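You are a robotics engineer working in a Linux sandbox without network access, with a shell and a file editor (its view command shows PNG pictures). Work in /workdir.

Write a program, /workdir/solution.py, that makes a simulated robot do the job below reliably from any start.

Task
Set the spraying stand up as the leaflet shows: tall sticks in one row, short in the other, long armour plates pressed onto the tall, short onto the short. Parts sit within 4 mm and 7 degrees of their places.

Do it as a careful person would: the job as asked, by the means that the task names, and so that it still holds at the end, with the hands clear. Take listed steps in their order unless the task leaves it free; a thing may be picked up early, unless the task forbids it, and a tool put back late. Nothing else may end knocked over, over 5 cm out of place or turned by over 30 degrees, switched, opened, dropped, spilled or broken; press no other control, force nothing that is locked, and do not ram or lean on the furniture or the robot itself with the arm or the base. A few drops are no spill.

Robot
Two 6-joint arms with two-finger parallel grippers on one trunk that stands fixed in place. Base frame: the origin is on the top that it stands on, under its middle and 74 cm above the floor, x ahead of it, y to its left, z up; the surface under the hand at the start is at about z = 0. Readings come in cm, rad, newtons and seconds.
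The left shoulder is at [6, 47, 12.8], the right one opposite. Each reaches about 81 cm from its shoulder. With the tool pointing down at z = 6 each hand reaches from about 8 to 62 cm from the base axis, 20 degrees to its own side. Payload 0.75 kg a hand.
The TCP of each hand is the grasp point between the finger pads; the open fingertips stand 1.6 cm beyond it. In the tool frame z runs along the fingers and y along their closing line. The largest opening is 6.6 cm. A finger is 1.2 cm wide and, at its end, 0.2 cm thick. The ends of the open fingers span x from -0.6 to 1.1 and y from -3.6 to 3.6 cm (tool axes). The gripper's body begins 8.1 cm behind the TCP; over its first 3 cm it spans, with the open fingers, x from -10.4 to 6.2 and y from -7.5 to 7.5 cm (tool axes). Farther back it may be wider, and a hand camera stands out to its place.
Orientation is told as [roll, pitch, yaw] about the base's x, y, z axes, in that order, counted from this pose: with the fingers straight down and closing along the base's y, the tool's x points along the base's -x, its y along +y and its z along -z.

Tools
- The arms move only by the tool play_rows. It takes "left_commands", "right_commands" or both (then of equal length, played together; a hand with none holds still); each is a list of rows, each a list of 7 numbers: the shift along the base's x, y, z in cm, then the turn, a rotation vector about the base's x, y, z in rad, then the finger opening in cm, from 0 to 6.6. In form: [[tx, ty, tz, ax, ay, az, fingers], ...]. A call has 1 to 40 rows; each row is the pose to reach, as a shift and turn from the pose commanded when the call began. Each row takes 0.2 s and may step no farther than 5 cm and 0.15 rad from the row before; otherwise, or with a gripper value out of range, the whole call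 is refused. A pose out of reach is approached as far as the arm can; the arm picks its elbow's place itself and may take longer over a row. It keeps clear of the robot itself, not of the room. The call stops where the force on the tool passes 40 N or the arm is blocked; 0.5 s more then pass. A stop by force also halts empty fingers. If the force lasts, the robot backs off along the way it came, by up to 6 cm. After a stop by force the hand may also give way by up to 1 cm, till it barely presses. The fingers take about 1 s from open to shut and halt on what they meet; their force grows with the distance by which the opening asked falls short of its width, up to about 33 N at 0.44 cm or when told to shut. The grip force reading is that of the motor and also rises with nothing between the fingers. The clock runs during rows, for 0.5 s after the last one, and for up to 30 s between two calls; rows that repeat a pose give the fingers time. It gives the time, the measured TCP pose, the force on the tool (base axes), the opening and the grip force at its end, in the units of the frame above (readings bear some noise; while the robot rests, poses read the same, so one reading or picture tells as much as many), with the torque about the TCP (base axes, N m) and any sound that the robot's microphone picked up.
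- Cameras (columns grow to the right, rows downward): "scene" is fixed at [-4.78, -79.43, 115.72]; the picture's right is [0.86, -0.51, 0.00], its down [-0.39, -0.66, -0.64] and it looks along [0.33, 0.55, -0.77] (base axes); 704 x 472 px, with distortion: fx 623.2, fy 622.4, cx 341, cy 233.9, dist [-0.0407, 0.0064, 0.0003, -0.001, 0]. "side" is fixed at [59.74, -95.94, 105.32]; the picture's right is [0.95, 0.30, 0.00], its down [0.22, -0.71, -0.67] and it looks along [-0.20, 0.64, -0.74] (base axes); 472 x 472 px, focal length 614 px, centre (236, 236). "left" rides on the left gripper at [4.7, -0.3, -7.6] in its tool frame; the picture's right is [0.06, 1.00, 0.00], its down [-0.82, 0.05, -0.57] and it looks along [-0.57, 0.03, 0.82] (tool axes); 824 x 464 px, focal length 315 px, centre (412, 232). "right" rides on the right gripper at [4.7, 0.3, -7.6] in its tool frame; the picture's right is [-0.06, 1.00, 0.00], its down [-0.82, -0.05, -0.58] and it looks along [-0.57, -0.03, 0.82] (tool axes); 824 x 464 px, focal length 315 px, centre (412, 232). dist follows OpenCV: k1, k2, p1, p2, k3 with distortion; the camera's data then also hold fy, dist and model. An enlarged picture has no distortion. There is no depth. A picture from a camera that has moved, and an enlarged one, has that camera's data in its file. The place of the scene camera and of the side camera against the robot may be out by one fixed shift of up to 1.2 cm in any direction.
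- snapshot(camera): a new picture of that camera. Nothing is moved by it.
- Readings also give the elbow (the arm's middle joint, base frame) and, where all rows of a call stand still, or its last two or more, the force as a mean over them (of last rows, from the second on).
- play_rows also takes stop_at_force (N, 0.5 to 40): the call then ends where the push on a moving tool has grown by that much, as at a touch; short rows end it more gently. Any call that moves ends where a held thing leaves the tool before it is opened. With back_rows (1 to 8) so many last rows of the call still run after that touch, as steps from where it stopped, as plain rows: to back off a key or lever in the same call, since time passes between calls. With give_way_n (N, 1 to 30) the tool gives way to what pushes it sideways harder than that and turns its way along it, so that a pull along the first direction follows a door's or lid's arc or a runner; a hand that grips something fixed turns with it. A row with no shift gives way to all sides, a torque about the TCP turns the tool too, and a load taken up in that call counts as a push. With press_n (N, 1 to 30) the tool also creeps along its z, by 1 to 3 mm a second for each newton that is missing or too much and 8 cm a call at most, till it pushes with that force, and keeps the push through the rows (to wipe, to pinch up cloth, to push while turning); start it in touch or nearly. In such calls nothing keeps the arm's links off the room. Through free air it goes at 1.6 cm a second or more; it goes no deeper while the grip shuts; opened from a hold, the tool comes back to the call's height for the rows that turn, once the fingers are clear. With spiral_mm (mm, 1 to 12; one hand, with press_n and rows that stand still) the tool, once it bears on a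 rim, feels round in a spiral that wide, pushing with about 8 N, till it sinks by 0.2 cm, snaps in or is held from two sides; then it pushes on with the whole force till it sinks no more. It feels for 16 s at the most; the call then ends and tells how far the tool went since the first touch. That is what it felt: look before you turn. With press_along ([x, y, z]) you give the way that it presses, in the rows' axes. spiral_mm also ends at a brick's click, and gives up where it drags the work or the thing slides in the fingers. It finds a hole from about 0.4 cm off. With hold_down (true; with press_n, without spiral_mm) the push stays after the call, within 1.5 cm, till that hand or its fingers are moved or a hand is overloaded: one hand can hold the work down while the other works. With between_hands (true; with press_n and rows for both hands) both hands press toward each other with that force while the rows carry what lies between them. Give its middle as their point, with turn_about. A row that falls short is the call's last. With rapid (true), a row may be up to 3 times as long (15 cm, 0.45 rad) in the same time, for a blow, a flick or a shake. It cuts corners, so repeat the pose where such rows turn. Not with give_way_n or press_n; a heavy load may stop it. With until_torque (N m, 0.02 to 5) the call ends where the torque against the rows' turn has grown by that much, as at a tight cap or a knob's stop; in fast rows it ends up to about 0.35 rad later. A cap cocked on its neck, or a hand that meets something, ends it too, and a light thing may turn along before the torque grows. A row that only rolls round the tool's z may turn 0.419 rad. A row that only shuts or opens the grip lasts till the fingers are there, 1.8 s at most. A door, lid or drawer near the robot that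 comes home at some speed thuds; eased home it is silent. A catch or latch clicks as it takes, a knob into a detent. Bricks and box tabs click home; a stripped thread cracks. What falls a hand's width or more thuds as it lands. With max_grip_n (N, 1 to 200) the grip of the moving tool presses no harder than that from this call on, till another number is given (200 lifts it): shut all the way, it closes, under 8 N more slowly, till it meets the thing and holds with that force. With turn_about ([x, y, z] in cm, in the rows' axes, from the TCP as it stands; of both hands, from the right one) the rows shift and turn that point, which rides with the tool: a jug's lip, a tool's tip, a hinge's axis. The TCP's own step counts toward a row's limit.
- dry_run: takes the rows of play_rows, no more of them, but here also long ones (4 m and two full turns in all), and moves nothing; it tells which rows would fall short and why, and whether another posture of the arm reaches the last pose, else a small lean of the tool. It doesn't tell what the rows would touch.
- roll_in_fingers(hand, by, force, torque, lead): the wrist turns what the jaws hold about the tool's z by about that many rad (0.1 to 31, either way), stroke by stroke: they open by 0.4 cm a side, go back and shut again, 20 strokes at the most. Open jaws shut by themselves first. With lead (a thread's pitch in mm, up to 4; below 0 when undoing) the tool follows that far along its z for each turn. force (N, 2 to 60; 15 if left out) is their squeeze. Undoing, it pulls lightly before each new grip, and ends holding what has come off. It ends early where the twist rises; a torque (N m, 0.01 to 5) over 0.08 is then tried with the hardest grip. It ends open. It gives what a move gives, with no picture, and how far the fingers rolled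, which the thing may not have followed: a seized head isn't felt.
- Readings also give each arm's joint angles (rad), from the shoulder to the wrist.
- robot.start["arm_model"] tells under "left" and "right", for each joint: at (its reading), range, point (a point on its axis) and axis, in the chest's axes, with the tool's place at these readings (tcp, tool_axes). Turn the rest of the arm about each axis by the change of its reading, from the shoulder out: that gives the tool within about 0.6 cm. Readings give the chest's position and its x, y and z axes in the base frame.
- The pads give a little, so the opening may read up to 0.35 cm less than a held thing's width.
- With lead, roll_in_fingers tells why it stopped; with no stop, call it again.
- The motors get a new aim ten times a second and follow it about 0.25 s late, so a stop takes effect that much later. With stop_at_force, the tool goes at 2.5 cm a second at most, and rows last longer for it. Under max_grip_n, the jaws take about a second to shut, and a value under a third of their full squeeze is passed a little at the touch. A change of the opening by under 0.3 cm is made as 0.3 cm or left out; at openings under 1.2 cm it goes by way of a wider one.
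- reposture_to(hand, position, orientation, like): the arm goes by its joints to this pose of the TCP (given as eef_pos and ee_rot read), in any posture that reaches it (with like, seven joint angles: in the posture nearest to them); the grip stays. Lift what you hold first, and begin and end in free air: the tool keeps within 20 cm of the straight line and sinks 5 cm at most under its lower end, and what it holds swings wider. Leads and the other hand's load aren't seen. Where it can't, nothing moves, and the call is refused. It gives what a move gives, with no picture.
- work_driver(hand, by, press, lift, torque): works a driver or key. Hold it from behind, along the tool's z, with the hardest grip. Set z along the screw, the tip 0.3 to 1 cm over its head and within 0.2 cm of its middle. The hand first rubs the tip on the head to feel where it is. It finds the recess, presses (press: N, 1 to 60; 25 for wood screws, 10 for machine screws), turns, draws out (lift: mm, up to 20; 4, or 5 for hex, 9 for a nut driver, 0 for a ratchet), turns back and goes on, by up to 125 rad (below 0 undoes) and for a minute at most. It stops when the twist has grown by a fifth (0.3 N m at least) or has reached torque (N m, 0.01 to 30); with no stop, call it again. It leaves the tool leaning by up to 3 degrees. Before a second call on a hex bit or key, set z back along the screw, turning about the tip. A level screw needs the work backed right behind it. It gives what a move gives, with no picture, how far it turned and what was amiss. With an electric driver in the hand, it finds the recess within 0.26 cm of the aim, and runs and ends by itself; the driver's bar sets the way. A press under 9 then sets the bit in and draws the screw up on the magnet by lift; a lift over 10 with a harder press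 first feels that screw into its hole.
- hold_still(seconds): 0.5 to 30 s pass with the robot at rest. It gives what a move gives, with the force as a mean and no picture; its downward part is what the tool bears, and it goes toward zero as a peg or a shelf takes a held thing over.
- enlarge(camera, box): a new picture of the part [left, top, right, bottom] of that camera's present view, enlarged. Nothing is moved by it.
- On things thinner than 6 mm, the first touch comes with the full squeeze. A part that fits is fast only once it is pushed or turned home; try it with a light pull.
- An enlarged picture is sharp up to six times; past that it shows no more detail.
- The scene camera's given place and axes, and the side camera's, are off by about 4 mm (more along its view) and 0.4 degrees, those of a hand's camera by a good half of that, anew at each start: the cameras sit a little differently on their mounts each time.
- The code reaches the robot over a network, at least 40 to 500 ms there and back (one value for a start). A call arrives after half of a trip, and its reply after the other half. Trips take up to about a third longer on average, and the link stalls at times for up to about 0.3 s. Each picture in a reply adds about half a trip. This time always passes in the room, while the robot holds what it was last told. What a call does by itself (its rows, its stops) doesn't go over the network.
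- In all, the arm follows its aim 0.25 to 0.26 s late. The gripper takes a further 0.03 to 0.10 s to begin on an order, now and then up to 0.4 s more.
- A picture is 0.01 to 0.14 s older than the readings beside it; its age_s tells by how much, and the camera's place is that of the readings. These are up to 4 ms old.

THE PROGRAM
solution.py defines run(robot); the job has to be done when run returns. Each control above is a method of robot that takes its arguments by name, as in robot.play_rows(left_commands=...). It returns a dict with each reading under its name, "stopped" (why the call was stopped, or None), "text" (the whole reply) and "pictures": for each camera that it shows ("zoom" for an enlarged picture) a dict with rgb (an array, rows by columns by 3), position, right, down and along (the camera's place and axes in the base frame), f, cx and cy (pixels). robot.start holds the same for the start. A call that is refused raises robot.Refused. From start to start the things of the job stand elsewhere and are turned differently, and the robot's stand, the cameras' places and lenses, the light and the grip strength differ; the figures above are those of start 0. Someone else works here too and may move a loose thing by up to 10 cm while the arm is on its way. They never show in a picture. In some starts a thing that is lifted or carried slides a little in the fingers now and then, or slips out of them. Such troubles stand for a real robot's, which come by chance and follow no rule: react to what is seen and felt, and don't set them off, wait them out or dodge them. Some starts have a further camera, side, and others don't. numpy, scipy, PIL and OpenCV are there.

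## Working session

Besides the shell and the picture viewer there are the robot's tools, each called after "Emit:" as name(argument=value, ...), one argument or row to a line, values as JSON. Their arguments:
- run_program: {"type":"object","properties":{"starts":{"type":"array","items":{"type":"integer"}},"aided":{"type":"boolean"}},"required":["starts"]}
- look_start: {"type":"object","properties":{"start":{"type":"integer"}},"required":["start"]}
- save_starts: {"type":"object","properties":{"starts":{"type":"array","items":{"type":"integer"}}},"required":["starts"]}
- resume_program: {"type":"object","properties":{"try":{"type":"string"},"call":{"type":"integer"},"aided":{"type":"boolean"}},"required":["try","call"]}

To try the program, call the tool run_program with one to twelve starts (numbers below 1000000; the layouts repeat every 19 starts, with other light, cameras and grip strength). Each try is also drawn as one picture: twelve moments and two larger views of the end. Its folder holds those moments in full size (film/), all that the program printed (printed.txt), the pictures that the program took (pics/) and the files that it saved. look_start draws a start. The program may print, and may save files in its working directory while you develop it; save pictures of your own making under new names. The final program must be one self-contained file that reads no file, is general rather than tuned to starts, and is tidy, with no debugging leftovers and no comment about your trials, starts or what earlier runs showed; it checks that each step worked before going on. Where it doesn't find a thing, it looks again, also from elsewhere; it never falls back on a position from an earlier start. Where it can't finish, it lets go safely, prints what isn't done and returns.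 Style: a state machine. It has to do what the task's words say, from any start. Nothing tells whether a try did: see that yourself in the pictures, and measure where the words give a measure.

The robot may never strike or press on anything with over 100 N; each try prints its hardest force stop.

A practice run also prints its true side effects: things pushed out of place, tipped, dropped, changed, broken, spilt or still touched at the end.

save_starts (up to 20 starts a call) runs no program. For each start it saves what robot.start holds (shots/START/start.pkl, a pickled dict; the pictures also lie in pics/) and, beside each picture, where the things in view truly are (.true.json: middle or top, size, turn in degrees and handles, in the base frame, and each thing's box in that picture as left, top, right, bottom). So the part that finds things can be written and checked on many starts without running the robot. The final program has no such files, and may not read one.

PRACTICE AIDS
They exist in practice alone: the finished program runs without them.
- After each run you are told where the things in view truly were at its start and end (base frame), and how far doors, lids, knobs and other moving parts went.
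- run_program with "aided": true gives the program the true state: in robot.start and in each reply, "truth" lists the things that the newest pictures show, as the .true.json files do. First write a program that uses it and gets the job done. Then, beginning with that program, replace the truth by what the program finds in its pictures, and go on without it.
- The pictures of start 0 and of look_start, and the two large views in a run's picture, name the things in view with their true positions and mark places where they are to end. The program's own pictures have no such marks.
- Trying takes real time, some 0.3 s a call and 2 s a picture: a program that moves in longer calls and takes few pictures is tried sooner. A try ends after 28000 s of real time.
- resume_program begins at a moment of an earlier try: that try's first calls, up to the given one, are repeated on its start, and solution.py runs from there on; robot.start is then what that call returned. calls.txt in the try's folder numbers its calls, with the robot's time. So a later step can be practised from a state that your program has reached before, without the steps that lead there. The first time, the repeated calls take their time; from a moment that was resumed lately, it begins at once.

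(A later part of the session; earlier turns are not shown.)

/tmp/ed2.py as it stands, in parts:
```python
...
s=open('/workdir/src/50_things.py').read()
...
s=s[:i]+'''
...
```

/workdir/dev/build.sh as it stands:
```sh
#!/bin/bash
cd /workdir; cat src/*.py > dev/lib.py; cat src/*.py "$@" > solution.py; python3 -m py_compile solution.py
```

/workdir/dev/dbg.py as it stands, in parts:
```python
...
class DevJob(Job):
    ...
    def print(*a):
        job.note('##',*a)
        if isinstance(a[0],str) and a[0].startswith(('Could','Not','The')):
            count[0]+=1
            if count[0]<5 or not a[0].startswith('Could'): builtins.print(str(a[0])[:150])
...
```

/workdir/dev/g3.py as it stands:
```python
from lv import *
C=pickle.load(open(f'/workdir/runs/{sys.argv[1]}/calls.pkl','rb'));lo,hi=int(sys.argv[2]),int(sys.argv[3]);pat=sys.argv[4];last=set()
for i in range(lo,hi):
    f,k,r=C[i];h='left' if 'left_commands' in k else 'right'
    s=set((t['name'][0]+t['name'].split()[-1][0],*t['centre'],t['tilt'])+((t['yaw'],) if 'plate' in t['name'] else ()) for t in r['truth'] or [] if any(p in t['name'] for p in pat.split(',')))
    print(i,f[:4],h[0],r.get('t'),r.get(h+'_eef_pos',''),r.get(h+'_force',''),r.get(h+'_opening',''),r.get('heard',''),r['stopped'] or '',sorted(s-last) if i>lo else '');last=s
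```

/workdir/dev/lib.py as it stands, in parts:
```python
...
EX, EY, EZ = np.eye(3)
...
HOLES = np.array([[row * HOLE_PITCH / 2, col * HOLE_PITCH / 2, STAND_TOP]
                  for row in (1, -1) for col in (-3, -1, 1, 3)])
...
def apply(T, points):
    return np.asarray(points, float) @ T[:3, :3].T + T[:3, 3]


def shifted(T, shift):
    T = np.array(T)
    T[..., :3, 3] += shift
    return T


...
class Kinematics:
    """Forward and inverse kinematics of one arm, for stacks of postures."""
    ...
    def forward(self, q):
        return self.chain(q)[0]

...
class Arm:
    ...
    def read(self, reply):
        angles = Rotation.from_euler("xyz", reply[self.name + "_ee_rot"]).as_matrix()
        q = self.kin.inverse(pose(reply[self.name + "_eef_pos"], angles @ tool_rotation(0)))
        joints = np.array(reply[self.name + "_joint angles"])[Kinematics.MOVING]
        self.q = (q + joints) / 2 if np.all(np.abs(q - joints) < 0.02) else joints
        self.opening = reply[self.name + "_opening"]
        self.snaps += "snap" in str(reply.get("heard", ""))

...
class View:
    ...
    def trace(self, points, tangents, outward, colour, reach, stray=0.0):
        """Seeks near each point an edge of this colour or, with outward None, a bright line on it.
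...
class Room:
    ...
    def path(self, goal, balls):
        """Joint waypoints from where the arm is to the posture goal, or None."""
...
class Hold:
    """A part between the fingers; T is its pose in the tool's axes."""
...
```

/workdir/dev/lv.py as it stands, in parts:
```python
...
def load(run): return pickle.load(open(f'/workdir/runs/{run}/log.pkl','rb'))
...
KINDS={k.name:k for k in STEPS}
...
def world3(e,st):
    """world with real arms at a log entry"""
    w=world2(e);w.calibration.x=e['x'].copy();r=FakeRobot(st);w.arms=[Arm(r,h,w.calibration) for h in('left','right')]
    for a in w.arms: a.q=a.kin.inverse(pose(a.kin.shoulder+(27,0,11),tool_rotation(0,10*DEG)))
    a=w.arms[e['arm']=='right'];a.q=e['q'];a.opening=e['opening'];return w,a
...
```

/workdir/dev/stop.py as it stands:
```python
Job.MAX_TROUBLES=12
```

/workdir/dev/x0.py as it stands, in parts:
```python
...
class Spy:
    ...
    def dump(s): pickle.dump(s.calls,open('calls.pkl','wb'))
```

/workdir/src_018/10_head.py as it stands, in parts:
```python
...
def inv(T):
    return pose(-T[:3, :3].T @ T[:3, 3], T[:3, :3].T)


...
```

```bash
cd /workdir/dev; cat xj7.py; echo ----; cat s5.py; echo ----; cat s6.py; ls xj*.py; cat lv.py
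```

```text
Job.MAX_TROUBLES=20
class DevJob(DevJob):
    touches=0
    def press(s):
        hold,arm=s.hold,s.arm;snaps=arm.snaps
        s.world.calibration.loosen_stand()
        v=0 if s.touches<4 else int(s.random.integers(3))
        s.touches+=1
        s.note('VAR',v,s.place.mount[1],len(s.robot.calls))
        if v==0: arm.creep(hold.foot,s.over_place(0.05))
        elif v==1: arm.creep(hold.foot,s.over_place(0.05),stride=1.6)
        else: arm.creep(hold.foot,s.over_place(0.05),stride=0.25)
        arm.run([arm.command]*3)
        if arm.snaps>snaps:
            hold.part.home=True;return State.RELEASE
        arm.creep(hold.foot,s.over_place(1.4),stride=0.7)
        arm.glide(shifted(arm.tool,1.8*EZ),speed=1.0)
        if s.touches>=44: return State.FINISH
        T=s.robot.last['truth']
        for m in [m for m in s.world.mounted if m[0] is TALL_STICK]:
            c=s.world.seat(*m)[:3,3]
            if not any('stick' in t['name'] and np.linalg.norm(t['centre']-c)<2.5 for t in T): s.gone=getattr(s,'gone',set())|{m[1]}
        P=[p for p in s.world.open_places(hold.kind) if p.mount[1] not in getattr(s,'gone',())]
        if len(P)<2: return State.FINISH
        h=s.place.mount[1];s.place=min(P,key=lambda p:(p.mount[1]-h-1)%4);hold.attempts=0
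        return State.CARRY
    def finish(s): return State.FINISH
    def lay_aside(s): return State.FINISH if s.touches>=44 else super().lay_aside()
----
from lv import *
import re,glob,collections
rows=[]
for d in sorted(glob.glob('/workdir/runs/033_start*')):
    C=pickle.load(open(d+'/calls.pkl','rb'));L=pickle.load(open(d+'/log.pkl','rb'));S=L[-1]['stand']
    txt=open(d+'/trace.txt').read();line=[]
    for m in re.finditer(r'VAR (\d) (\d) (\d) (\d+)\n(?:##.*\n)*PRESS>\w+ call (\d+)-(\d+)',txt):
        pf,sf,h,a,b=int(m[1]),int(m[2]),int(m[3]),int(m[5]),int(m[6]);c=apply(S,HOLES[h])
        def sticks(i):
            T=C[i][2].get('truth') or []
            return [t for t in T if 'stick' in t['name'] and abs(t['centre'][2]-5.75)<1.1 and abs(apply(inv(S),t['centre'])[0])<4 and abs(apply(inv(S),t['centre'])[1])<10]
        prev=sticks(a-1);J=0
        for i in range(a,b):
            cur=sticks(i)
            for t in prev:
                u=[u for u in cur if np.linalg.norm(np.subtract(u['centre'],t['centre']))<0.8]
                if u and np.linalg.norm((t['centre']-c)[:2])>1.5: J=max(J,abs((u[0]['yaw']-t['yaw']+180)%360-180))
            prev=cur
        own=[[t['yaw'] for t in sticks(i) if np.linalg.norm((t['centre']-c)[:2])<1.5] for i in range(a-1,b)];own=[o[0] for o in own if o];oj=max([abs((x-y+180)%360-180) for x,y in zip(own,own[1:])] or [0])
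        rows.append((pf,sf,J>3,oj>8));line.append(f"{'*' if J>3 else ''}{f'[{oj:.0f}]' if oj>5 else ''}{'P' if pf else ''}{'S' if sf else ''}{h}")
    print(d[-2:],' '.join(line))
print(sorted(collections.Counter(rows).items()))
----
from lv import *
import re,glob,os,collections
rows=[]
for d in sorted(sum((glob.glob(f'/workdir/runs/{p}_start*') for p in '016,018,019,024,028,029,030,031,032,033'.split(',')),[])):
    if not os.path.exists(d+'/calls.pkl') or not os.path.exists(d+'/trace.txt'): continue
    C=pickle.load(open(d+'/calls.pkl','rb'));L=pickle.load(open(d+'/log.pkl','rb'))
    if not L or not C[5][2].get('truth'): continue
    for m in re.finditer(r'INSERT>RELEASE call (\d+)-(\d+) look (\d+)',open(d+'/trace.txt').read()):
        a,b,lk=map(int,m.groups());e=L[lk-1];S=e['stand'];h=e['arm']
        def sticks(i):
            T=C[i][2].get('truth') or []
            return [t for t in T if 'stick' in t['name'] and abs(t['centre'][2]-5.75)<1.5 and abs(apply(inv(S),t['centre'])[0])<4 and abs(apply(inv(S),t['centre'])[1])<10]
        P=sticks(b-1)
        if not P or b+1>=len(C): continue
        c=(e['tool']@e['hold'][1])[:3,3];own=min(P,key=lambda t:np.linalg.norm((t['centre']-c)[:2]))
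        if np.linalg.norm((own['centre']-c)[:2])>1.5: continue
        def spin(i,j,me):
            J=0;Q=sticks(j)
            for t in sticks(i):
                if (np.linalg.norm((t['centre']-c)[:2])<1.5)!=me: continue
                u=[u for u in Q if np.linalg.norm(np.subtract(u['centre'],t['centre']))<0.9]
                J=max(J,abs((u[0]['yaw']-t['yaw']+180)%360-180) if u else 200*(len(C[j][2]['truth'])>=16))
            return J
        nplates=sum('plate' in t['name'] and t['centre'][2]>8 for t in C[b-1][2]['truth'])
        rows.append(dict(run=d[-11:],b=b,kind=own['name'][0],nb=len(P)-1,npl=nplates,J=spin(b-1,b+1,False),Jown=spin(b-1,b+1,True),Jins=max(spin(i-1,i,False) for i in range(a,b)),tilt=own['tilt'],dz=round(own['centre'][2]-(6.5 if own['name'][0]=='t' else 5),1),yaw=own['yaw'],F=C[b-1][2].get(h+'_force'),h=h,lean=np.degrees(np.arccos(-e['tool'][2,2])),d=apply(inv(S),own['centre'])[:2]-HOLES[np.linalg.norm(HOLES[:,:2]-apply(inv(S),own['centre'])[:2],axis=1).argmin(),:2]))
pickle.dump(rows,open('/workdir/v/s6.pkl','wb'))
for r in rows:
    if r['J']>3 or r['Jins']>3 or r['Jown']>10: print(' '.join(f'{k}={np.round(v,1) if k in("lean","d") else v}' for k,v in r.items()))
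def tab(name,f,R):
    D=collections.defaultdict(lambda:[0,0])
    for r in R: k=f(r);D[k][0]+=r['J']>3 or r['Jown']>10;D[k][1]+=1
    print(name,' '.join(f'{k}:{a}/{b}' for k,(a,b) in sorted(D.items())))
tab('run',lambda r:(r['run'].split('_')[0][-3:],r['kind']),rows);tab('nb',lambda r:(r['nb'],r['npl']>0),rows);tab('tilt',lambda r:r['tilt'],rows);tab('dz',lambda r:r['dz'],rows);tab('yaw',lambda r:int(r['yaw']%30//3*3),rows)
xj1.py
xj2.py
xj3.py
xj4.py
xj5.py
xj6.py
xj7.py
xj8.py
import pickle,numpy as np,sys,cv2,json,time
sys.path.insert(0,'/workdir/dev')
from lib import *
np.set_printoptions(precision=2,suppress=True,linewidth=200)
def mkview(e):
    v=View(e['p'],e['bal']);v.T=e['T'];v.tool=e['tool'];v.raw=e['p']['rgb'];v.tag=e.get('tag','');v.e=e
    if e['p']['f']<400: v.hide_fingers(e['opening'])
    return v
def load(run): return pickle.load(open(f'/workdir/runs/{run}/log.pkl','rb'))
def sheet(ims,n=2,scale=1,name='z'):
    ims=list(ims)
    while len(ims)%n: ims.append(ims[0]*0)
    im=np.vstack([np.hstack(ims[i:i+n]) for i in range(0,len(ims),n)])
    if scale!=1: im=cv2.resize(im,None,fx=scale,fy=scale,interpolation=cv2.INTER_AREA)
    cv2.imwrite(f'/workdir/v/{name}.png',im[:,:,::-1])
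def drawbox(im,v,T,half,col=(0,255,0),k=1,o=(0,0)):
    import itertools
    C=np.array(list(itertools.product((-1,1),repeat=3)))
    for i in range(8):
        for j in range(i):
            if np.abs(C[i]-C[j]).sum()==2:
                p=(v.project(apply(T,np.linspace(C[i],C[j],12)*half))-o+0.5)*k-0.5;p=p[np.isfinite(p).all(1)&(np.abs(p)<5000).all(1)]
                if len(p)>1: cv2.polylines(im,[(p*16).astype(np.int32)],False,col,1,cv2.LINE_AA,4)
def truth(s):
    import re
    out=[];on=False
    for l in open('/workdir/v/a1.txt'):
        if l.startswith('start'): on=int(l.split()[1])==s%19;continue
        if on:
            m=re.match(r'\s*(\w+) .*?(\w+) (\[.*?\]) (\[.*?\]) (\S+) (\S+)',l);out.append((m[1]+' '+m[2],np.array(eval(m[3])),float(m[5]),float(m[6]),eval(m[4])))
    return out
def mkworld(L):
    S=L[-1]['stand'];cal=Calibration(('left','right'),np.r_[S[:2,3],np.arctan2(S[1,0],S[0,0])])
    return World(cal,L[0]['mat'],[(6,47,0),(6,-47,0)])
KINDS={k.name:k for k in STEPS}
def load2(run):
    import glob,os
    L=load(run);P=sorted((f for f in glob.glob(f'/workdir/runs/{run}/pics/*.png') if not os.path.basename(f).startswith('000')),key=lambda f:int(os.path.basename(f).split('_')[0]))
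    assert len(P)>=len(L),(len(P),len(L))
    for e,f in zip(L,P): e['file']=f
    return L
def view2(e):
    p=json.load(open(e['file'][:-3]+'json'));p['rgb']=cv2.imread(e['file'])[:,:,::-1]
    v=View(p,e['bal']);v.T=e['T'];v.tool=e['tool'];v.raw=np.ascontiguousarray(p['rgb']);v.e=e;v.marks=e['marks'];v.hide_fingers(e['opening']);v.blend_label(e['mat']);return v
class FakeArm:
    def __init__(s,y): s.kin=type('K',(),dict(shoulder=np.array([6,y,12.8])))
def world2(e,parts=True):
    S=e['stand'];cal=Calibration(('left','right'),np.r_[S[:2,3],np.arctan2(S[1,0],S[0,0])])
    w=World(cal,e['mat'],[FakeArm(47),FakeArm(-47)]);w.racks={KINDS[k]:r for k,r in e['racks'].items()};w.leaflet=e['leaflet']
    if parts:
        w.loose=[Part(KINDS[k],T) for k,T in e['loose']];w.mounted={(KINDS[k],i):Part(KINDS[k],w.seat(KINDS[k],i)) for k,i in e['mounted']}
    return w
def to_true(e,start):
    T=truth(start);m=np.mean([t[1][:2] for t in T if 'stick' in t[0]],0)-[8.65,0]
    return flat_pose(*m,0)@inv(e['mat'])
def tname(t): n=t['name'].split();return n[0]+' '+n[-1]
def crop_draw(v,centre,half,k,draw):
    c=v.project(centre);o=np.maximum((c-half).astype(int),0);im=np.zeros((2*half,2*half,3),np.uint8);a=v.raw[o[1]:o[1]+2*half,o[0]:o[0]+2*half];im[:a.shape[0],:a.shape[1]]=a
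    im=cv2.resize(im,None,fx=k,fy=k,interpolation=cv2.INTER_CUBIC)
    def dots(P,col):
        for p in v.project(P):
            if np.isfinite(p).all(): cv2.circle(im,tuple(((p-o+.5)*k-.5).round().astype(int)),1,col,-1)
    draw(dots);return im
def outline_pts(kind,T,v): return apply(T,kind.outline(apply(inv(T),v.eye))[0])

def plot(x,y,c=None,xr=None,yr=None,title='',w=300,h=300):
    x,y=np.asarray(x,float),np.asarray(y,float);xr=xr or (np.nanmin(x),np.nanmax(x)+1e-9);yr=yr or (np.nanmin(y),np.nanmax(y)+1e-9)
    im=np.full((h,w,3),255,np.uint8);X=lambda v:int((v-xr[0])/(xr[1]-xr[0])*(w-1));Y=lambda v:int((yr[1]-v)/(yr[1]-yr[0])*(h-1))
    for v in np.linspace(*yr,9): cv2.line(im,(0,Y(v)),(w,Y(v)),(220,220,220))
    cv2.line(im,(X(0),0),(X(0),h),(150,150,150));cv2.line(im,(0,Y(0)),(w,Y(0)),(150,150,150));cv2.rectangle(im,(0,0),(w-1,h-1),(0,0,0))
    c=np.zeros(len(x)) if c is None else np.asarray(c,float);c=(c-c.min())/(np.ptp(c)+1e-9)
    for a,b,k in zip(x,y,c):
        if np.isfinite(a+b): cv2.circle(im,(X(a),Y(np.clip(b,*yr))),2,(int(255*k),60,int(255-255*k)),-1)
    cv2.putText(im,f'{title} y{yr[0]:.3g}..{yr[1]:.3g}',(4,14),0,0.45,(0,0,0),1,cv2.LINE_AA);return im
class FakeRobot:
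    def __init__(s,n): s.start=pickle.load(open(f'/workdir/shots/{n%19}/start.pkl','rb'))
def world3(e,st):
    """world with real arms at a log entry"""
    w=world2(e);w.calibration.x=e['x'].copy();r=FakeRobot(st);w.arms=[Arm(r,h,w.calibration) for h in('left','right')]
    for a in w.arms: a.q=a.kin.inverse(pose(a.kin.shoulder+(27,0,11),tool_rotation(0,10*DEG)))
    a=w.arms[e['arm']=='right'];a.q=e['q'];a.opening=e['opening'];return w,a
def yl(T):
    z=T[:3,2];y=T[:3,1];h=np.arctan2(-y[0],y[1]);d=np.array([np.cos(h),np.sin(h),0]);return f'{h/DEG:.0f}/{np.arctan2(z@d,-z[2])/DEG:.0f}'
```

```bash
cd /workdir/dev; python3 g3.py 031_start92 196 208 "tall,long" | cut -c1-330; python3 g3.py 030_start82 163 171 "tall,long" | cut -c1-330
```

```text
196 play r 383.5 [43.94, -2.14, 13.9] [0.6, 0.9, 1.0] 1.7   
197 play r 384.9 [44.04, -2.14, 13.32] [4.2, 4.0, 2.7] 1.7   [('lp', 44.1, -2.1, 12.5, 2, -90.0)]
198 snap r None      [('lp', 44.1, -2.2, 12.5, 2, -90.0)]
199 play r 386.8 [44.08, -2.16, 12.96] [0.5, 0.8, -0.2] 1.7   [('lp', 44.2, -2.1, 12.1, 2, -90.0)]
200 play r 388.2 [44.04, -2.2, 12.53] [3.6, 3.8, 2.7] 1.7   [('lp', 44.1, -2.2, 11.7, 2, -90.0)]
201 play r 389.5 [44.08, -2.18, 12.37] [2.9, 2.7, 2.8] 1.7   [('lp', 44.2, -2.2, 11.5, 2, -90.0)]
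202 play r 390.9 [44.28, -2.21, 12.15] [7.2, 6.4, 6.9] 1.7   [('lp', 44.1, 3.1, 11.2, 0, -109.0), ('lp', 44.4, -2.2, 11.3, 1, -90.0), ('ts', 44.2, -13.1, 6.5, 1), ('ts', 44.2, 3.1, 6.5, 0), ('ts', 44.3, -2.2, 6.5, 1)]
203 play r 392.3 [44.25, -2.23, 12.14] [6.7, 6.6, 7.5] 1.7   [('lp', 44.2, 3.1, 11.2, 0, -117.0), ('lp', 44.3, -2.2, 11.3, 1, -90.0), ('ts', 44.2, -13.1, 6.5, 0), ('ts', 44.2, -7.7, 6.5, 0), ('ts', 44.2, -2.2, 6.5, 1)]
204 play r 393.6 [44.13, -2.23, 12.1] [8.4, 6.6, 10.9] 1.7   [('lp', 44.2, -2.2, 11.2, 2, -90.0), ('ts', 44.2, -2.3, 6.4, 0)]
205 play r 395.4 [44.03, -2.35, 12.2] [-10.1, -9.5, -1.1] 1.7   [('lp', 44.1, -2.3, 11.3, 2, -90.0), ('ts', 44.2, -2.3, 6.5, 0)]
206 play r 396.8 [44.0, -2.38, 12.51] [-6.4, -6.3, -1.3] 1.7   [('lp', 44.1, -2.4, 11.6, 2, -90.0)]
207 play r 398.1 [44.18, -2.17, 12.89] [-7.5, -8.2, -2.0] 1.7   [('lp', 44.3, -2.2, 12.0, 2, -90.0)]
163 play r 288.6 [39.27, -2.64, 14.08] [2.0, 3.3, 3.8] 1.7   
164 play r 289.8 [39.28, -2.66, 13.47] [3.6, 3.3, 3.7] 1.7   [('lp', 39.2, -2.7, 12.4, 2, -90.0)]
165 snap r None      []
166 play r 291.4 [39.26, -2.65, 12.71] [3.4, 3.0, 1.5] 1.7   [('lp', 39.2, -2.6, 11.7, 2, -90.0)]
167 play r 293.0 [39.22, -2.68, 12.26] [0.8, 0.9, 8.7] 1.7   [('lp', 39.2, -2.8, 11.3, 1, -90.0), ('ts', 39.1, -8.3, 6.7, 3), ('ts', 39.2, -2.7, 6.5, 1), ('ts', 39.2, 2.7, 6.5, 0), ('ts', 39.2, 7.9, 6.5, 3)]
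168 play r 294.2 [39.23, -2.65, 12.24] [7.6, 7.5, 10.4] 1.7   [('lp', 39.2, -2.7, 11.3, 1, -90.0), ('ts', 35.5, 14.7, 2.6, 108), ('ts', 39.1, -8.1, 6.5, 0), ('ts', 39.2, -2.7, 6.4, 0), ('ts', 39.3, 8.1, 6.5, 0)]
169 play r 295.8 [39.14, -2.75, 12.39] [-6.0, -8.4, -2.9] 1.7   [('lp', 39.1, -2.8, 11.4, 1, -90.0), ('ts', 39.1, -2.8, 6.5, 1)]
170 play r 297.4 [39.14, -2.65, 12.77] [-2.5, -3.6, -2.3] 1.7   [('lp', 39.1, -2.7, 11.8, 1, -90.0), ('ts', 39.2, -2.7, 6.5, 0)]
```

```bash
cd /workdir/dev; for i in 1 2 3 4 5 6; do echo "--- xj$i"; grep -v '^$' xj$i.py | cut -c1-170 | head -24; done
```

```text
--- xj1
import numpy as np
def run(robot):
    V=np.array([-0.215,-0.473,-1.693,-0.028,0.017,0.006]);cur=[np.zeros(6)];prev=[None]
    def state(r):
        T=r['truth'];st=sorted([t for t in T if t['name'].startswith('tall')],key=lambda t:t['centre'][1])
        p=max([t for t in T if 'plate' in t['name']],key=lambda t:t['centre'][2]);return st,p
    prev[0]=state(robot.start)[0]
    def go(*fr,side=(0,0)):
        P=[V*f+np.r_[side,0,0,0,0] for f in fr]
        r=robot.play_rows(right_commands=[list(p-cur[0])+[0.0] for p in P]);cur[0]=P[-1]
        st,p=state(r);J=max(abs((a['yaw']-b['yaw']+180)%360-180) for a,b in list(zip(st,prev[0]))[1:]);prev[0]=st
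        return f"{p['centre'][2]-11.2:.1f}/{r['right_force'][2]:.0f}"+(f' J{J:.0f}' if J else '')+(' '+r['heard'] if r.get('heard') else '')
    print('fine',' | '.join(go(f) for f in np.arange(0.1,1.35,0.1)))
    for side in [(0,0),(0,0),(0.2,0),(-0.2,0),(0,0.2),(0,-0.2),(0,0),(0,0)]:
        print(side,go(0.5,-0.3,-0.6,-0.6),go(-0.3,0,0,side=side),go(0.5,1,1,side=side),go(1.16,1.33,1.33,side=side))
    print([(t['centre'],t['tilt']) for t in prev[0]])
--- xj2
import numpy as np
def run(robot):
    prev=[None]
    def state(r):
        T=r['truth'];st=sorted([t for t in T if t['name'].startswith('tall')],key=lambda t:t['centre'][1])
        p=max([t for t in T if 'plate' in t['name']],key=lambda t:t['centre'][2]);return st,p
    prev[0]=state(robot.start)[0]
    for k in K:
        r=robot.play_rows(**k)
        st,p=state(r);J=max(abs((a['yaw']-b['yaw']+180)%360-180) for a,b in list(zip(st,prev[0]))[1:]);prev[0]=st
        print(r['t'],r['right_eef_pos'],r['right_force'],J,r.get('heard',''))
--- xj3
import numpy as np,pickle,time
def run(robot):
    V=np.array([-0.215,-0.473,-1.693,-0.028,0.017,0.006]);cur=[np.zeros(6)];prev=[None];log=[];g=np.random.default_rng(1);t0=time.time()
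    def state(r):
        T=r['truth'];st=[t for t in T if t['name'].startswith('tall')]
        p=max([t for t in T if 'plate' in t['name']],key=lambda t:t['centre'][2]);return st,p
    prev[0]=state(robot.start)[0]
    def go(*fr,side):
        P=[V*f+side for f in fr]
        r=robot.play_rows(right_commands=[list(p-cur[0])+[0.0] for p in P]);cur[0]=P[-1]
        st,p=state(r);J=max([abs((a['yaw']-b['yaw']+180)%360-180) for a,b in list(zip(st,prev[0]))[1:]] or [0]);prev[0]=st
        log.append((fr,side,J,p,st,{k:r[k] for k in r if k.startswith('right') or k in('heard','t')}))
        if J>3 or r.get('heard'): print(len(log),fr[-1],np.round(side,2),J,p['centre'],p['tilt'],st[0]['tilt'],r['right_force'],r.get('heard',''))
        return 'snap' in str(r.get('heard',''))
    for n in range(200):
        side=np.r_[g.normal(0,0.15,2),0,g.normal(0,0.025,3)]
        if go(0,-0.55,-0.55,side=side) or go(0,0.7,0.7,side=side): break
    pickle.dump(log,open('log.pkl','wb'))
    print(n,time.time()-t0,[(t['centre'],t['tilt']) for t in prev[0]])
--- xj4
import numpy as np,pickle,time
def run(robot):
    cur=[np.zeros(6)];prev=[None];log=[];g=np.random.default_rng(1);t0=time.time()
    def state(r):
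        T=r['truth'];st=[t for t in T if t['name'].startswith('tall')]
        p=max([t for t in T if 'plate' in t['name']],key=lambda t:t['centre'][2]);return st,p
    prev[0]=state(robot.start)[0];hole=np.array(prev[0][0]['centre'][:2])
    def go(P,tag):
        d=P-cur[0];r=robot.play_rows(right_commands=[list(d*f)+[0.0] for f in (0.25,0.75,1,1)]);cur[0]=P
        st,p=state(r);J=max([abs((a['yaw']-b['yaw']+180)%360-180) for a,b in list(zip(st,prev[0]))[1:]] or [0]);prev[0]=st
        log.append((tag,P,J,p,st,{k:r[k] for k in r if k.startswith('right') or k in('heard','t')}))
        if J>3 or r.get('heard'): print(len(log),tag,J,log[-2][3]['centre'],p['centre'],p['tilt'],st[0]['tilt'],r['right_force'],r.get('heard',''))
        if 'snap' in str(r.get('heard','')): raise StopIteration
        return np.array(p['centre'])
    try:
      for n in range(150):
        P=cur[0].copy();P[2]=1.9;P[3:]=g.normal(0,0.012,3);p=go(P,'up')
        aim=hole+g.uniform(-0.2,0.2,2)
        P=P.copy();P[:2]+=0.8*(aim-p[:2]);P[2]=0.55;p=go(P,'near')
        if np.linalg.norm(p[:2]-hole)>0.3: continue
        P=P.copy();P[2]=-0.9;go(P,'down')
    except StopIteration: pass
    finally: pickle.dump(log,open('log.pkl','wb'))
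    print(n,sum(l[0]=='down' for l in log),time.time()-t0,[(t['centre'],t['tilt']) for t in prev[0]])
--- xj5
class JoltJob(DevJob):
    def sticks(s):
        S=s.world.calibration.stand;T=s.robot.last.get('truth') or []
        return [t for t in T if 'stick' in t['name'] and abs(apply(inv(S),t['centre'])[1])<10 and abs(apply(inv(S),t['centre'])[0])<4 and np.linalg.norm((t['centre']-s.ov
    def press(s):
        hold,arm=s.hold,s.arm;snaps=arm.snaps;out=''
        for n in range(11):
            if n:
                arm.creep(hold.foot,s.over_place(1.5),stride=0.7)
                if n%2: s.robot.hold_still(seconds=20)
                arm.trim(hold.foot,s.over_place(0))
            A=s.sticks()
            arm.creep(hold.foot,s.over_place(0.0))
            B=s.sticks();J=0
            for t in A:
                u=min(B or [t],key=lambda u:np.linalg.norm(np.subtract(u['centre'],t['centre'])));J=max(J,abs((u['yaw']-t['yaw']+180)%360-180))
            out+='.' if J==0 else f'[{J:.0f}]';s.note('## CYCLE',n,J,len(s.robot.calls),s.miss())
            if arm.snaps>snaps: break
        s.result=getattr(s,'result','')+' '+arm.name[0]+out
        if arm.snaps>snaps:
            hold.part.home=True;return State.RELEASE
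        return super().press()
    def finish(s):
        builtins.print(getattr(s,'result',''));return State.FINISH
--- xj6
import numpy as np
def run(robot):
    def show(tag,r):
        T=r['truth'];st=[t for t in T if t['name'].startswith('tall')];p=min([t for t in T if 'plate' in t['name']],key=lambda t:np.linalg.norm(np.subtract(t['centre'],r[
        print(tag,r['t'],r['right_eef_pos'],r['right_force'],p['centre'],p['tilt'],' '.join(f"{t['centre'][2]}/{t['tilt']}/{t['yaw']:.0f}" for t in st),r.get('heard',''))
    show('start',robot.start)
    V=np.array([-0.083,-0.065,-0.56,-0.009,0.007,0.001,0])
    show('push',robot.play_rows(right_commands=[list(V*4)]))
    for k in range(2): show('still',robot.play_rows(right_commands=[[0]*7]))
```

```bash
cd /workdir/dev; dev=1; ../dev/build.sh dbg.py stop.py 2>/dev/null || (cd ..; dev/build.sh dev/dbg.py dev/stop.py); cat > t1.py <<'E'
from lv import *
import re,glob,os,collections
rows=[]
for d in sorted(sum((glob.glob(f'/workdir/runs/{p}_start*') for p in sys.argv[1].split(',')),[])):
    if not os.path.exists(d+'/calls.pkl') or not os.path.exists(d+'/trace.txt'): continue
    C=pickle.load(open(d+'/calls.pkl','rb'));L=pickle.load(open(d+'/log.pkl','rb'));st=int(d.split('start')[-1])
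    if not L or not C[5][2].get('truth'): continue
    for m in re.finditer(r'INSERT>RELEASE call (\d+)-(\d+) look (\d+)',open(d+'/trace.txt').read()):
        a,b,lk=map(int,m.groups());e=L[lk-1];S=e['stand'];h=e['arm']
        def sticks(i):
            T=C[i][2].get('truth') or []
            return [t for t in T if 'stick' in t['name'] and abs(t['centre'][2]-5.75)<1.5 and abs(apply(inv(S),t['centre'])[0])<4 and abs(apply(inv(S),t['centre'])[1])<10]
        P=sticks(b-1)
        if not P or b+1>=len(C): continue
        c=(e['tool']@e['hold'][1])[:3,3];own=min(P,key=lambda t:np.linalg.norm((t['centre']-c)[:2]))
        if np.linalg.norm((own['centre']-c)[:2])>1.5: continue
        def spin(i,j,me):
            J=0;Q=sticks(j)
            for t in sticks(i):
                if (np.linalg.norm((t['centre']-c)[:2])<1.5)!=me: continue
                u=[u for u in Q if np.linalg.norm(np.subtract(u['centre'],t['centre']))<0.9]
                J=max(J,abs((u[0]['yaw']-t['yaw']+180)%360-180) if u else 200*(len(C[j][2]['truth'])>=16))
            return J
        w,arm=world3(e,st);k=KINDS[e['hold'][0]];HT=e['hold'][1]
        pinch=apply(HT,apply(inv(HT),Hold.PADS[:3,3])*EZ);foot=apply(HT,-k.half*EZ)
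        hole=apply(S,HOLES[np.linalg.norm(apply(S,HOLES)[:,:2]-c[:2],axis=1).argmin()])
        seq=[]
        for i in range(e['call']-2,b):
            if C[i][0]!='play_rows': continue
            r=C[i][2];arm.q=np.array(r[h+'_joint angles'])[Kinematics.MOVING];T=arm.tool
            tp=np.array(r[h+'_eef_pos']);T=shifted(T,tp-arm.kin.forward(arm.q)[:3,3])
            o=min(sticks(i) or [own],key=lambda t:np.linalg.norm((t['centre']-c)[:2]))
            seq.append((apply(T,pinch)-hole-(np.linalg.norm(pinch-foot)-k.PEG)*EZ,o['tilt'],round(o['centre'][2]-(6.5 if own['name'][0]=='t' else 5),1),r[h+'_force']))
        rows.append(dict(run=d[-11:],b=b,kind=own['name'][0],J=spin(b-1,b+1,False),Jown=spin(b-1,b+1,True),tilt=own['tilt'],dz=seq[-1][2],h=h,seq=seq,R=T[:3,:3],lever=np.linalg.norm(pinch-foot),own=own,hole=hole,axis=(T@HT)[:3,2]))
pickle.dump(rows,open('/workdir/v/t1.pkl','wb'))
E
python3 t1.py 029,030,031,033; python3 - <<'E'
import pickle,numpy as np,collections
np.set_printoptions(precision=2,suppress=True,linewidth=200)
R=pickle.load(open('/workdir/v/t1.pkl','rb'));print(len(R), R[0]['own'])
for k in 'ts':
  for tilt in range(7):
    S=[r for r in R if r['kind']==k and r['tilt']==tilt]
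    if S: print(k,tilt,len(S),'jolt',sum(r['J']>3 or r['Jown']>10 for r in S),'dz',collections.Counter(r['dz'] for r in S),'lat',np.percentile([np.linalg.norm(r['seq'][-1][0][:2]) for r in S],[10,50,90]),'h',np.percentile([r['seq'][-1][0][2] for r in S],[10,50,90]),'axis',np.percentile([np.degrees(np.arccos(r['axis'][2])) for r in S],[10,50,90]))
for r in R:
    if r['J']>3 or r['Jown']>10 or r['dz']>0.15: print(r['run'],r['kind'],r['h'][0],r['J'],r['Jown'],' | '.join(f"{s[0]} t{s[1]} {s[2]} F{np.int_(s[3])}" for s in r['seq']))
E
```

```text
369 {'name': 'tall painting stick', 'centre': [44.2, -8.0, 7.0], 'size': [1.2, 1.2, 9.9], 'yaw': 180.0, 'tilt': 2, 'foot_top_z': [2.0, 12.0]}
t 0 34 jolt 0 dz Counter({0.0: 32, 0.4: 1, 0.1: 1}) lat [0.03 0.06 0.11] h [-0.04  0.04  0.07] axis [0.28 0.64 1.63]
t 1 63 jolt 0 dz Counter({0.0: 48, 0.2: 5, 0.4: 5, 0.5: 4, 0.1: 1}) lat [0.05 0.12 0.17] h [-0.02  0.03  0.44] axis [0.33 0.79 1.52]
t 2 58 jolt 2 dz Counter({0.0: 31, 0.4: 9, 0.5: 7, 0.6: 3, 0.3: 3, 0.1: 3, 0.2: 2}) lat [0.12 0.21 0.29] h [0.   0.1  0.57] axis [0.37 1.36 2.12]
t 3 45 jolt 4 dz Counter({0.0: 32, 0.3: 4, 0.1: 4, 0.5: 3, 0.4: 1, 0.2: 1}) lat [0.18 0.3  0.38] h [-0.03  0.06  0.38] axis [0.19 0.91 1.95]
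t 4 2 jolt 2 dz Counter({0.3: 1, 0.2: 1}) lat [0.27 0.32 0.37] h [0.25 0.29 0.33] axis [0.86 1.1  1.34]
s 0 13 jolt 0 dz Counter({0.0: 9, 0.3: 1, 0.5: 1, 0.6: 1, 0.2: 1}) lat [0.03 0.08 0.17] h [-0.08 -0.02  0.42] axis [0.44 0.85 2.05]
s 1 55 jolt 7 dz Counter({0.0: 38, 0.6: 4, 0.5: 3, 0.3: 3, 0.1: 3, 0.4: 2, 0.2: 2}) lat [0.05 0.1  0.14] h [-0.06  0.01  0.55] axis [0.38 0.87 1.45]
s 2 53 jolt 8 dz Counter({0.0: 37, 0.5: 4, 0.1: 4, 0.4: 3, 0.6: 2, 0.3: 2, 0.2: 1}) lat [0.09 0.13 0.18] h [-0.05  0.03  0.5 ] axis [0.36 0.86 1.92]
s 3 42 jolt 11 dz Counter({0.0: 21, 0.1: 13, 0.2: 4, 0.6: 2, 0.4: 2}) lat [0.14 0.19 0.24] h [-0.05  0.05  0.25] axis [0.39 0.87 1.92]
s 4 4 jolt 2 dz Counter({0.4: 2, 0.5: 1, 0.3: 1}) lat [0.26 0.27 0.28] h [0.37 0.44 0.55] axis [0.64 1.02 1.18]
029_start64 t l 0 0 [0.15 0.11 0.67] t2 0.6 F[-6  8  0] | [0.14 0.08 0.51] t2 0.5 F[ 1 -2  3]
029_start64 t l 0 2.0 [-0.11  0.34  0.41] t3 0.4 F[ 2 -2  0]
029_start64 t l 0 0 [-0.23  0.28  0.22] t4 0.2 F[-4  5 -3] | [-0.23  0.28  0.23] t4 0.2 F[-4  4 -1] | [-0.12  0.19  0.3 ] t3 0.3 F[-4  5 -3]
029_start64 t l 0 2.0 [-0.17  0.2   0.66] t2 0.6 F[-3  4  0]
029_start64 t l 0 0 [0.2  0.02 0.67] t3 0.6 F[ 3 -1  2] | [0.1  0.1  0.24] t2 0.2 F[ 5 -3  2]
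029_start64 s r 0 8.0 [-0.03 -0.11  0.61] t1 0.6 F[0 1 2]
029_start64 s r 0 1.0 [-0.06  0.07  0.73] t1 0.7 F[-4 -6  0] | [-0.17 -0.01  0.26] t3 0.2 F[-2 -3  0]
029_start64 s r 1.0 14.0 [-0.09 -0.03  0.58] t1 0.6 F[2 4 3]
029_start64 s r 0 5.0 [-0.21 -0.05  0.81] t3 0.8 F[4 5 3] | [-0.26 -0.08  0.39] t4 0.4 F[4 4 4]
029_start65 t l 0 0 [0.13 0.12 0.57] t2 0.5 F[-1  1  2]
029_start65 t l 0 0 [0.14 0.2  0.6 ] t2 0.4 F[-7  9 -1]
029_start65 t l 0 0 [-0.04 -0.01  0.77] t1 0.6 F[ 1 -1  3] | [-0.07  0.01  0.29] t1 0.2 F[ 1 -3  2]
029_start65 t l 0 1.0 [-0.18  0.25  0.5 ] t2 0.3 F[-2  1  0]
029_start65 s r 0 20.0 [-0.15 -0.12  0.54] t2 0.5 F[3 6 3]
029_start65 s r 0 0 [-0.07 -0.05  0.6 ] t2 0.6 F[1 4 3]
029_start65 s r 0 9.0 [-0.17 -0.05  0.67] t2 0.6 F[1 2 3]
029_start65 s r 1.0 65.0 [-0.22 -0.14  0.59] t3 0.6 F[4 5 4]
029_start65 s r 1.0 7.0 [-0.07 -0.1   0.75] t2 0.7 F[2 2 4] | [-0.09 -0.11  0.42] t2 0.4 F[3 4 4]
029_start66 t l 0 0 [0.02 0.22 0.62] t2 0.5 F[-5  7 -1]
029_start66 t l 0 1.0 [-0.13  0.17  0.66] t2 0.6 F[ 1 -1  2] | [-0.13  0.18  0.36] t2 0.3 F[ 1 -1  3]
029_start66 t l 0 1.0 [-0.2   0.05  0.67] t2 0.6 F[ 3 -6  2] | [-0.22  0.05  0.38] t2 0.3 F[ 3 -6  3]
029_start66 t l 200 200 [-0.27  0.05  0.69] t3 0.7 F[-1  3 -1] | [-0.29  0.05  0.28] t3 0.3 F[  4 -10   3]
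029_start66 t l 0 1.0 [-0.05  0.01  0.37] t2 0.4 F[ 1 -4  2] | [-0.07  0.03  0.35] t2 0.3 F[ 2 -2 -1] | [-0.07  0.03  0.36] t2 0.4 F[ 0  0 -1]
029_start66 t l 83.0 200 [-0.12  0.09  0.38] t2 0.4 F[ 2 -6  2] | [-0.17  0.11  0.34] t3 0.3 F[ 0  1 -1] | [-0.17  0.07  0.36] t3 0.3 F[ 0  0 -3] | [-0.14 -0.02  0.34] t3 0.3 F[ 1 -7 -1] | [-0.15 -0.02  0.35] t2 0.4 F[ 1 -2 -4]
029_start66 t l 0 0 [-0.01  0.04  0.75] t1 0.7 F[ 0 -2  1] | [-0.    0.04  0.45] t1 0.4 F[ 0 -3  2]
029_start67 t l 0 1.0 [0.11 0.2  0.59] t3 0.5 F[-7  9 -1]
029_start67 t l 0 0 [ 0.06 -0.01  0.48] t1 0.4 F[ 3 -5  2]
029_start67 t l 0 0 [-0.16  0.04  0.33] t1 0.2 F[-1  1  0] | [-0.2   0.12  0.53] t2 0.4 F[-6  7 -1]
029_start67 s r 6.0 200 [-0.03 -0.08  0.75] t2 0.7 F[-2 -3  1] | [-0.03 -0.05  0.55] t2 0.5 F[2 4 3]
029_start67 s r 23.0 170.0 [-0.05 -0.11  0.76] t2 0.7 F[1 4 3] | [-0.07 -0.08  0.53] t2 0.5 F[0 2 3]
029_start67 s r 64.0 21.0 [-0.1   0.02  0.67] t1 0.5 F[-1 -4  0]
029_start67 s r 159.0 200 [-0.13 -0.06  0.59] t1 0.5 F[0 0 2]
029_start67 s r 0 2.0 [ 0.16 -0.1   0.86] t1 0.9 F[2 2 2] | [ 0.1  -0.16  0.22] t0 0.3 F[ 0 -5  2]
029_start67 s r 0 3.0 [ 0.07 -0.16  0.68] t3 0.7 F[1 1 3] | [ 0.04 -0.17  0.31] t2 0.3 F[2 3 3]
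029_start67 s r 1.0 9.0 [ 0.18 -0.13  0.61] t3 0.6 F[1 4 2]
029_start68 t l 0 1.0 [0.05 0.11 0.76] t2 0.7 F[ 3 -4  3] | [0.08 0.09 0.22] t1 0.2 F[-1  0  0]
029_start68 t l 0 0 [-0.04  0.24  0.57] t2 0.5 F[ 1 -3  2]
029_start68 t l 0 0 [-0.16  0.23  0.87] t0 0.0 F[ 3 -3  3] | [-0.2   0.28  0.34] t3 0.3 F[ 2 -2  2]
029_start68 s r 0 2.0 [-0.   -0.07  0.91] t1 0.9 F[0 2 2] | [-0.03 -0.11  0.39] t1 0.3 F[4 8 3]
029_start68 s r 0 4.0 [-0.25 -0.06  0.58] t4 0.5 F[-1 -2  1]
029_start68 s r 200 100.0 [-0.04  0.02  0.59] t1 0.6 F[4 8 3] | [-0.04  0.02  0.57] t1 0.6 F[-3 -7  0]
029_start68 s r 200 53.0 [-0.07  0.01  0.69] t1 0.6 F[2 2 3] | [-0.07 -0.    0.43] t1 0.4 F[1 2 3]
029_start68 s l 58.0 12.0 [0.09 0.13 0.8 ] t2 0.8 F[-1  1  2] | [0.1  0.08 0.37] t2 0.4 F[ 0 -1  2]
029_start68 s r 1.0 34.0 [ 0.01 -0.02  0.83] t1 0.8 F[ 1 -1  2] | [ 0.04 -0.03  0.51] t1 0.5 F[1 1 3]
029_start68 s l 0 0 [0.04 0.04 0.84] t1 0.8 F[ 3 -4  2] | [0.07 0.06 0.62] t1 0.6 F[ 1 -3  2]
029_start69 t l 0 0 [0.17 0.06 0.88] t1 0.4 F[ 1 -3  3] | [0.15 0.06 0.55] t1 0.4 F[ 1 -3  2]
029_start69 t l 0 0 [-0.19  0.38  0.48] t2 0.3 F[ 3 -4  4]
029_start69 t l 0 1.0 [-0.19  0.06  0.55] t2 0.4 F[ 2 -4  3]
029_start69 t l 0 0 [-0.11  0.07  0.61] t1 0.5 F[-2  1  0]
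029_start69 s r 0 15.0 [0.01 0.11 0.65] t3 0.6 F[2 4 3] | [-0.06  0.02  0.42] t2 0.4 F[1 4 1]
029_start69 s r 1.0 4.0 [-0.09  0.06  0.62] t1 0.6 F[0 1 2] | [-0.08  0.04  0.31] t1 0.3 F[1 3 2]
029_start69 s r 0 0 [-0.09 -0.09  0.83] t1 0.8 F[3 4 3] | [-0.1  -0.09  0.23] t2 0.2 F[1 4 3]
029_start69 s r 0 7.0 [-0.13 -0.06  0.89] t2 0.9 F[3 5 3] | [-0.16 -0.1   0.21] t3 0.2 F[1 1 3]
029_start69 s r 1.0 56.0 [ 0.06 -0.01  0.63] t1 0.7 F[2 3 2] | [ 0.04 -0.01  0.35] t1 0.4 F[0 0 3]
029_start70 t l 0 8.0 [-0.16  0.22  0.34] t3 0.3 F[-4  6 -2] | [-0.06  0.13  0.53] t3 0.5 F[-1  0  2]
029_start70 t l 200 179.0 [-0.11  0.33  0.92] t0 0.0 F[-2  3  0] | [-0.12  0.36  0.25] t3 0.2 F[ 2 -4  2]
029_start70 t l 0 1.0 [-0.08  0.04  0.78] t1 0.7 F[ 1 -1  3] | [-0.09  0.03  0.52] t1 0.5 F[ 1 -1  3]
029_start70 t l 0 1.0 [-0.14  0.16  0.75] t2 0.7 F[ 1 -2  3] | [-0.13  0.15  0.43] t2 0.4 F[0 0 3]
029_start70 s r 0 0 [-0.03 -0.01  0.76] t1 0.7 F[ 0 -2  0] | [-0.09 -0.05  0.27] t1 0.2 F[ 3 10  3]
029_start70 s r 31.0 200 [-0.27 -0.04  0.48] t4 0.4 F[1 1 0]
029_start70 s r 57.0 9.0 [-0.08 -0.11  0.91] t2 0.9 F[5 9 1] | [-0.12 -0.12  0.37] t3 0.4 F[ 5 11  4]
029_start70 s r 0 0 [-0.08 -0.    0.48] t0 0.5 F[2 5 4] | [-0.09 -0.01  0.46] t0 0.5 F[1 3 1]
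029_start71 s r 0 2.0 [ 0.   -0.05  0.71] t1 0.7 F[2 2 3] | [ 0.   -0.1   0.38] t1 0.3 F[1 2 2]
029_start72 t l 0 0 [-0.08  0.06  0.86] t1 0.2 F[-2  2  2] | [-0.08  0.1   0.27] t1 0.2 F[ 1 -2  3]
029_start72 t l 0 0 [0.14 0.08 0.54] t2 0.5 F[ 4 -6  2]
029_start72 t l 200 200 [-0.27  0.26  0.63] t4 0.6 F[-1  0  0] | [-0.29  0.26  0.34] t4 0.3 F[ 2 -4  5]
029_start72 t l 0 0 [-0.08  0.21  0.41] t2 0.4 F[ 3 -4  2] | [-0.09  0.21  0.29] t2 0.3 F[-6  9 -1] | [0.   0.16 0.48] t1 0.5 F[-2  3  0]
029_start72 t l 0 1.0 [ 0.03 -0.14  0.85] t0 0.0 F[ 2 -1  2] | [-0.05 -0.06  0.41] t1 0.4 F[-5  2  2]
029_start72 t r 0 5.0 [-0.08 -0.04  0.49] t1 0.5 F[-4 -1  0]
029_start72 t r 0 3.0 [-0.04  0.02  0.78] t0 0.0 F[1 1 2] | [-0.02  0.02  0.4 ] t1 0.4 F[0 0 2]
029_start73 t l 0 0 [-0.06  0.39  0.39] t4 0.3 F[ 10 -15   4] | [-0.09  0.32  0.41] t4 0.3 F[-2  5 -1] | [0.07 0.15 0.6 ] t3 0.5 F[0 0 0]
029_start73 t l 0 0 [0.02 0.21 0.54] t2 0.5 F[-4  6  0]
029_start73 t l 0 0 [-0.05  0.21  0.5 ] t2 0.4 F[ 3 -4  2]
029_start73 t l 0 0 [-0.16  0.25  0.51] t2 0.4 F[ 3 -3  2]
029_start73 t r 0 4.0 [0.18 0.13 0.83] t0 0.0 F[-3 -1  2] | [-0.01 -0.03  0.46] t0 0.4 F[0 0 2]
029_start74 t r 0 1.0 [-0.12  0.02  0.79] t2 0.6 F[1 1 3] | [-0.1  -0.01  0.56] t2 0.6 F[0 1 3]
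029_start74 t l 8.0 72.0 [0.05 0.2  0.7 ] t3 0.7 F[ 1 -2  2] | [0.05 0.25 0.24] t4 0.2 F[ 3 -5  6]
029_start74 t l 83.0 200 [-0.01  0.21  0.59] t2 0.6 F[ 5 -8  2]
029_start74 t r 0 0 [ 0.02 -0.15  0.75] t1 0.7 F[2 3 2] | [ 0.   -0.11  0.18] t1 0.2 F[2 6 2]
029_start75 t l 0 0 [0.07 0.19 0.74] t2 0.7 F[ 4 -5  2] | [0.04 0.2  0.19] t2 0.2 F[ 5 -7  2]
029_start75 t l 0 0 [-0.13  0.3   0.46] t2 0.4 F[ 2 -3  3]
029_start75 t l 0 0 [-0.04  0.29  0.51] t2 0.5 F[ 3 -3  3]
029_start75 s r 0 0 [-0.07 -0.1   0.9 ] t1 0.8 F[0 2 2] | [-0.07 -0.15  0.24] t1 0.2 F[2 6 3]
029_start75 s r 7.0 200 [-0.21 -0.04  0.7 ] t3 0.6 F[4 7 4] | [-0.27 -0.07  0.36] t4 0.3 F[5 9 9]
029_start75 s r 1.0 200 [-0.13 -0.05  0.73] t1 0.7 F[1 3 3] | [-0.12 -0.07  0.37] t2 0.3 F[4 6 4]
029_start75 s r 14.0 25.0 [ 0.04 -0.09  0.75] t2 0.8 F[2 4 2] | [ 0.07 -0.11  0.53] t2 0.5 F[2 3 1]
029_start75 s l 200 118.0 [-0.15  0.04  0.38] t2 0.3 F[ 3 -4  2] | [-0.2   0.05  0.34] t3 0.3 F[ 1 -1 -1] | [-0.22  0.06  0.44] t3 0.4 F[-2  4 -1]
029_start75 s r 0 0 [-0.05 -0.03  0.62] t0 0.6 F[1 5 1]
030_start78 s r 4.0 6.0 [-0.25 -0.03  0.59] t4 0.6 F[5 8 3] | [-0.26 -0.03  0.38] t5 0.4 F[5 8 5] | [-0.26 -0.01  0.36] t5 0.4 F[ 2  7 11] | [-0.21 -0.    0.08] t4 0.1 F[ 3  5 10] | [-0.18 -0.03 -0.07] t3 0.0 F[ 3  7 13] | [-0.17 -0.02 -0.11] t3 0.0 F[ 2  5 20] | [-0.17 -0.02 -0.11] t3 0.0 F[ 3  6 20] | [-0.17 -0.04 -0.11] t3 0.0 F[0 0 2]
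030_start84 t l 0 70.0 [-0.16  0.25  0.39] t4 0.3 F[-3  3  0] | [-0.09  0.17  0.13] t3 0.0 F[-4  4  0] | [-0.13  0.16  0.09] t3 0.0 F[  9 -13  10] | [-0.22  0.15  0.04] t3 0.0 F[ 1 -3 10] | [-0.21  0.15  0.02] t3 0.0 F[ 2 -3 13] | [-0.22  0.17  0.03] t3 0.0 F[ 7 -9  5]
031_start89 s r 1.0 12.0 [-0.22 -0.03  0.67] t3 0.7 F[ 0 -2  0] | [-0.2  -0.04  0.36] t3 0.4 F[3 9 4] | [-0.18 -0.04  0.13] t3 0.1 F[4 8 6]
031_start91 s r 1.0 19.0 [-0.19 -0.03  0.83] t2 0.8 F[3 3 3] | [-0.28 -0.08  0.4 ] t4 0.4 F[ 3  7 10] | [-0.23 -0.01  0.13] t4 0.1 F[ 1  2 10] | [-0.21 -0.01 -0.04] t3 0.0 F[ 1  3 12]
031_start95 s r 200 87.0 [-0.17 -0.    0.42] t4 0.5 F[ 0 -1  0] | [-0.14  0.02  0.06] t3 0.1 F[3 4 7]
033_start76 s r 200 200 [-0.11 -0.02  0.54] t2 0.5 F[4 4 4] | [-0.15 -0.03  0.23] t3 0.2 F[0 0 4] | [-0.14 -0.03  0.2 ] t3 0.2 F[ 3  4 10] | [-0.15 -0.05  0.18] t3 0.2 F[0 2 9]
033_start76 t r 0 0 [-0.04 -0.03  0.74] t0 0.0 F[0 1 2] | [-0.03 -0.03  0.08] t1 0.2 F[5 2 3]
033_start76 s r 0 0 [-0.    0.03  0.62] t0 0.6 F[3 4 3] | [0.02 0.02 0.15] t0 0.2 F[1 3 2]
033_start82 t l 66.0 200 [-0.14  0.25  0.8 ] t0 0.0 F[ 2 -2  3] | [-0.08  0.27  0.18] t4 0.4 F[ 3 -4  7] | [-0.04  0.17 -0.06] t3 0.1 F[ 3 -2  6]
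033_start84 s r 200 83.0 [-0.22 -0.16  0.64] t4 0.6 F[3 4 3] | [-0.19 -0.13  0.36] t4 0.4 F[ 3  4 10] | [-0.13 -0.11  0.1 ] t3 0.1 F[ 2  3 12]
033_start84 s r 0 26.0 [-0.2  -0.02  0.88] t1 0.7 F[0 0 0] | [-0.2  -0.04  0.34] t1 0.2 F[ 0 -1  0] | [-0.19 -0.05  0.08] t2 0.0 F[ 4  9 10]
033_start89 s r 200 93.0 [-0.2  -0.06  0.64] t3 0.6 F[3 6 3] | [-0.22 -0.09  0.21] t3 0.2 F[2 5 6]
033_start96 s r 200 200 [-0.07 -0.06  0.88] t1 0.9 F[3 3 1] | [-0.11 -0.11  0.34] t2 0.4 F[3 6 5] | [-0.13 -0.14  0.1 ] t3 0.1 F[5 8 8]
```

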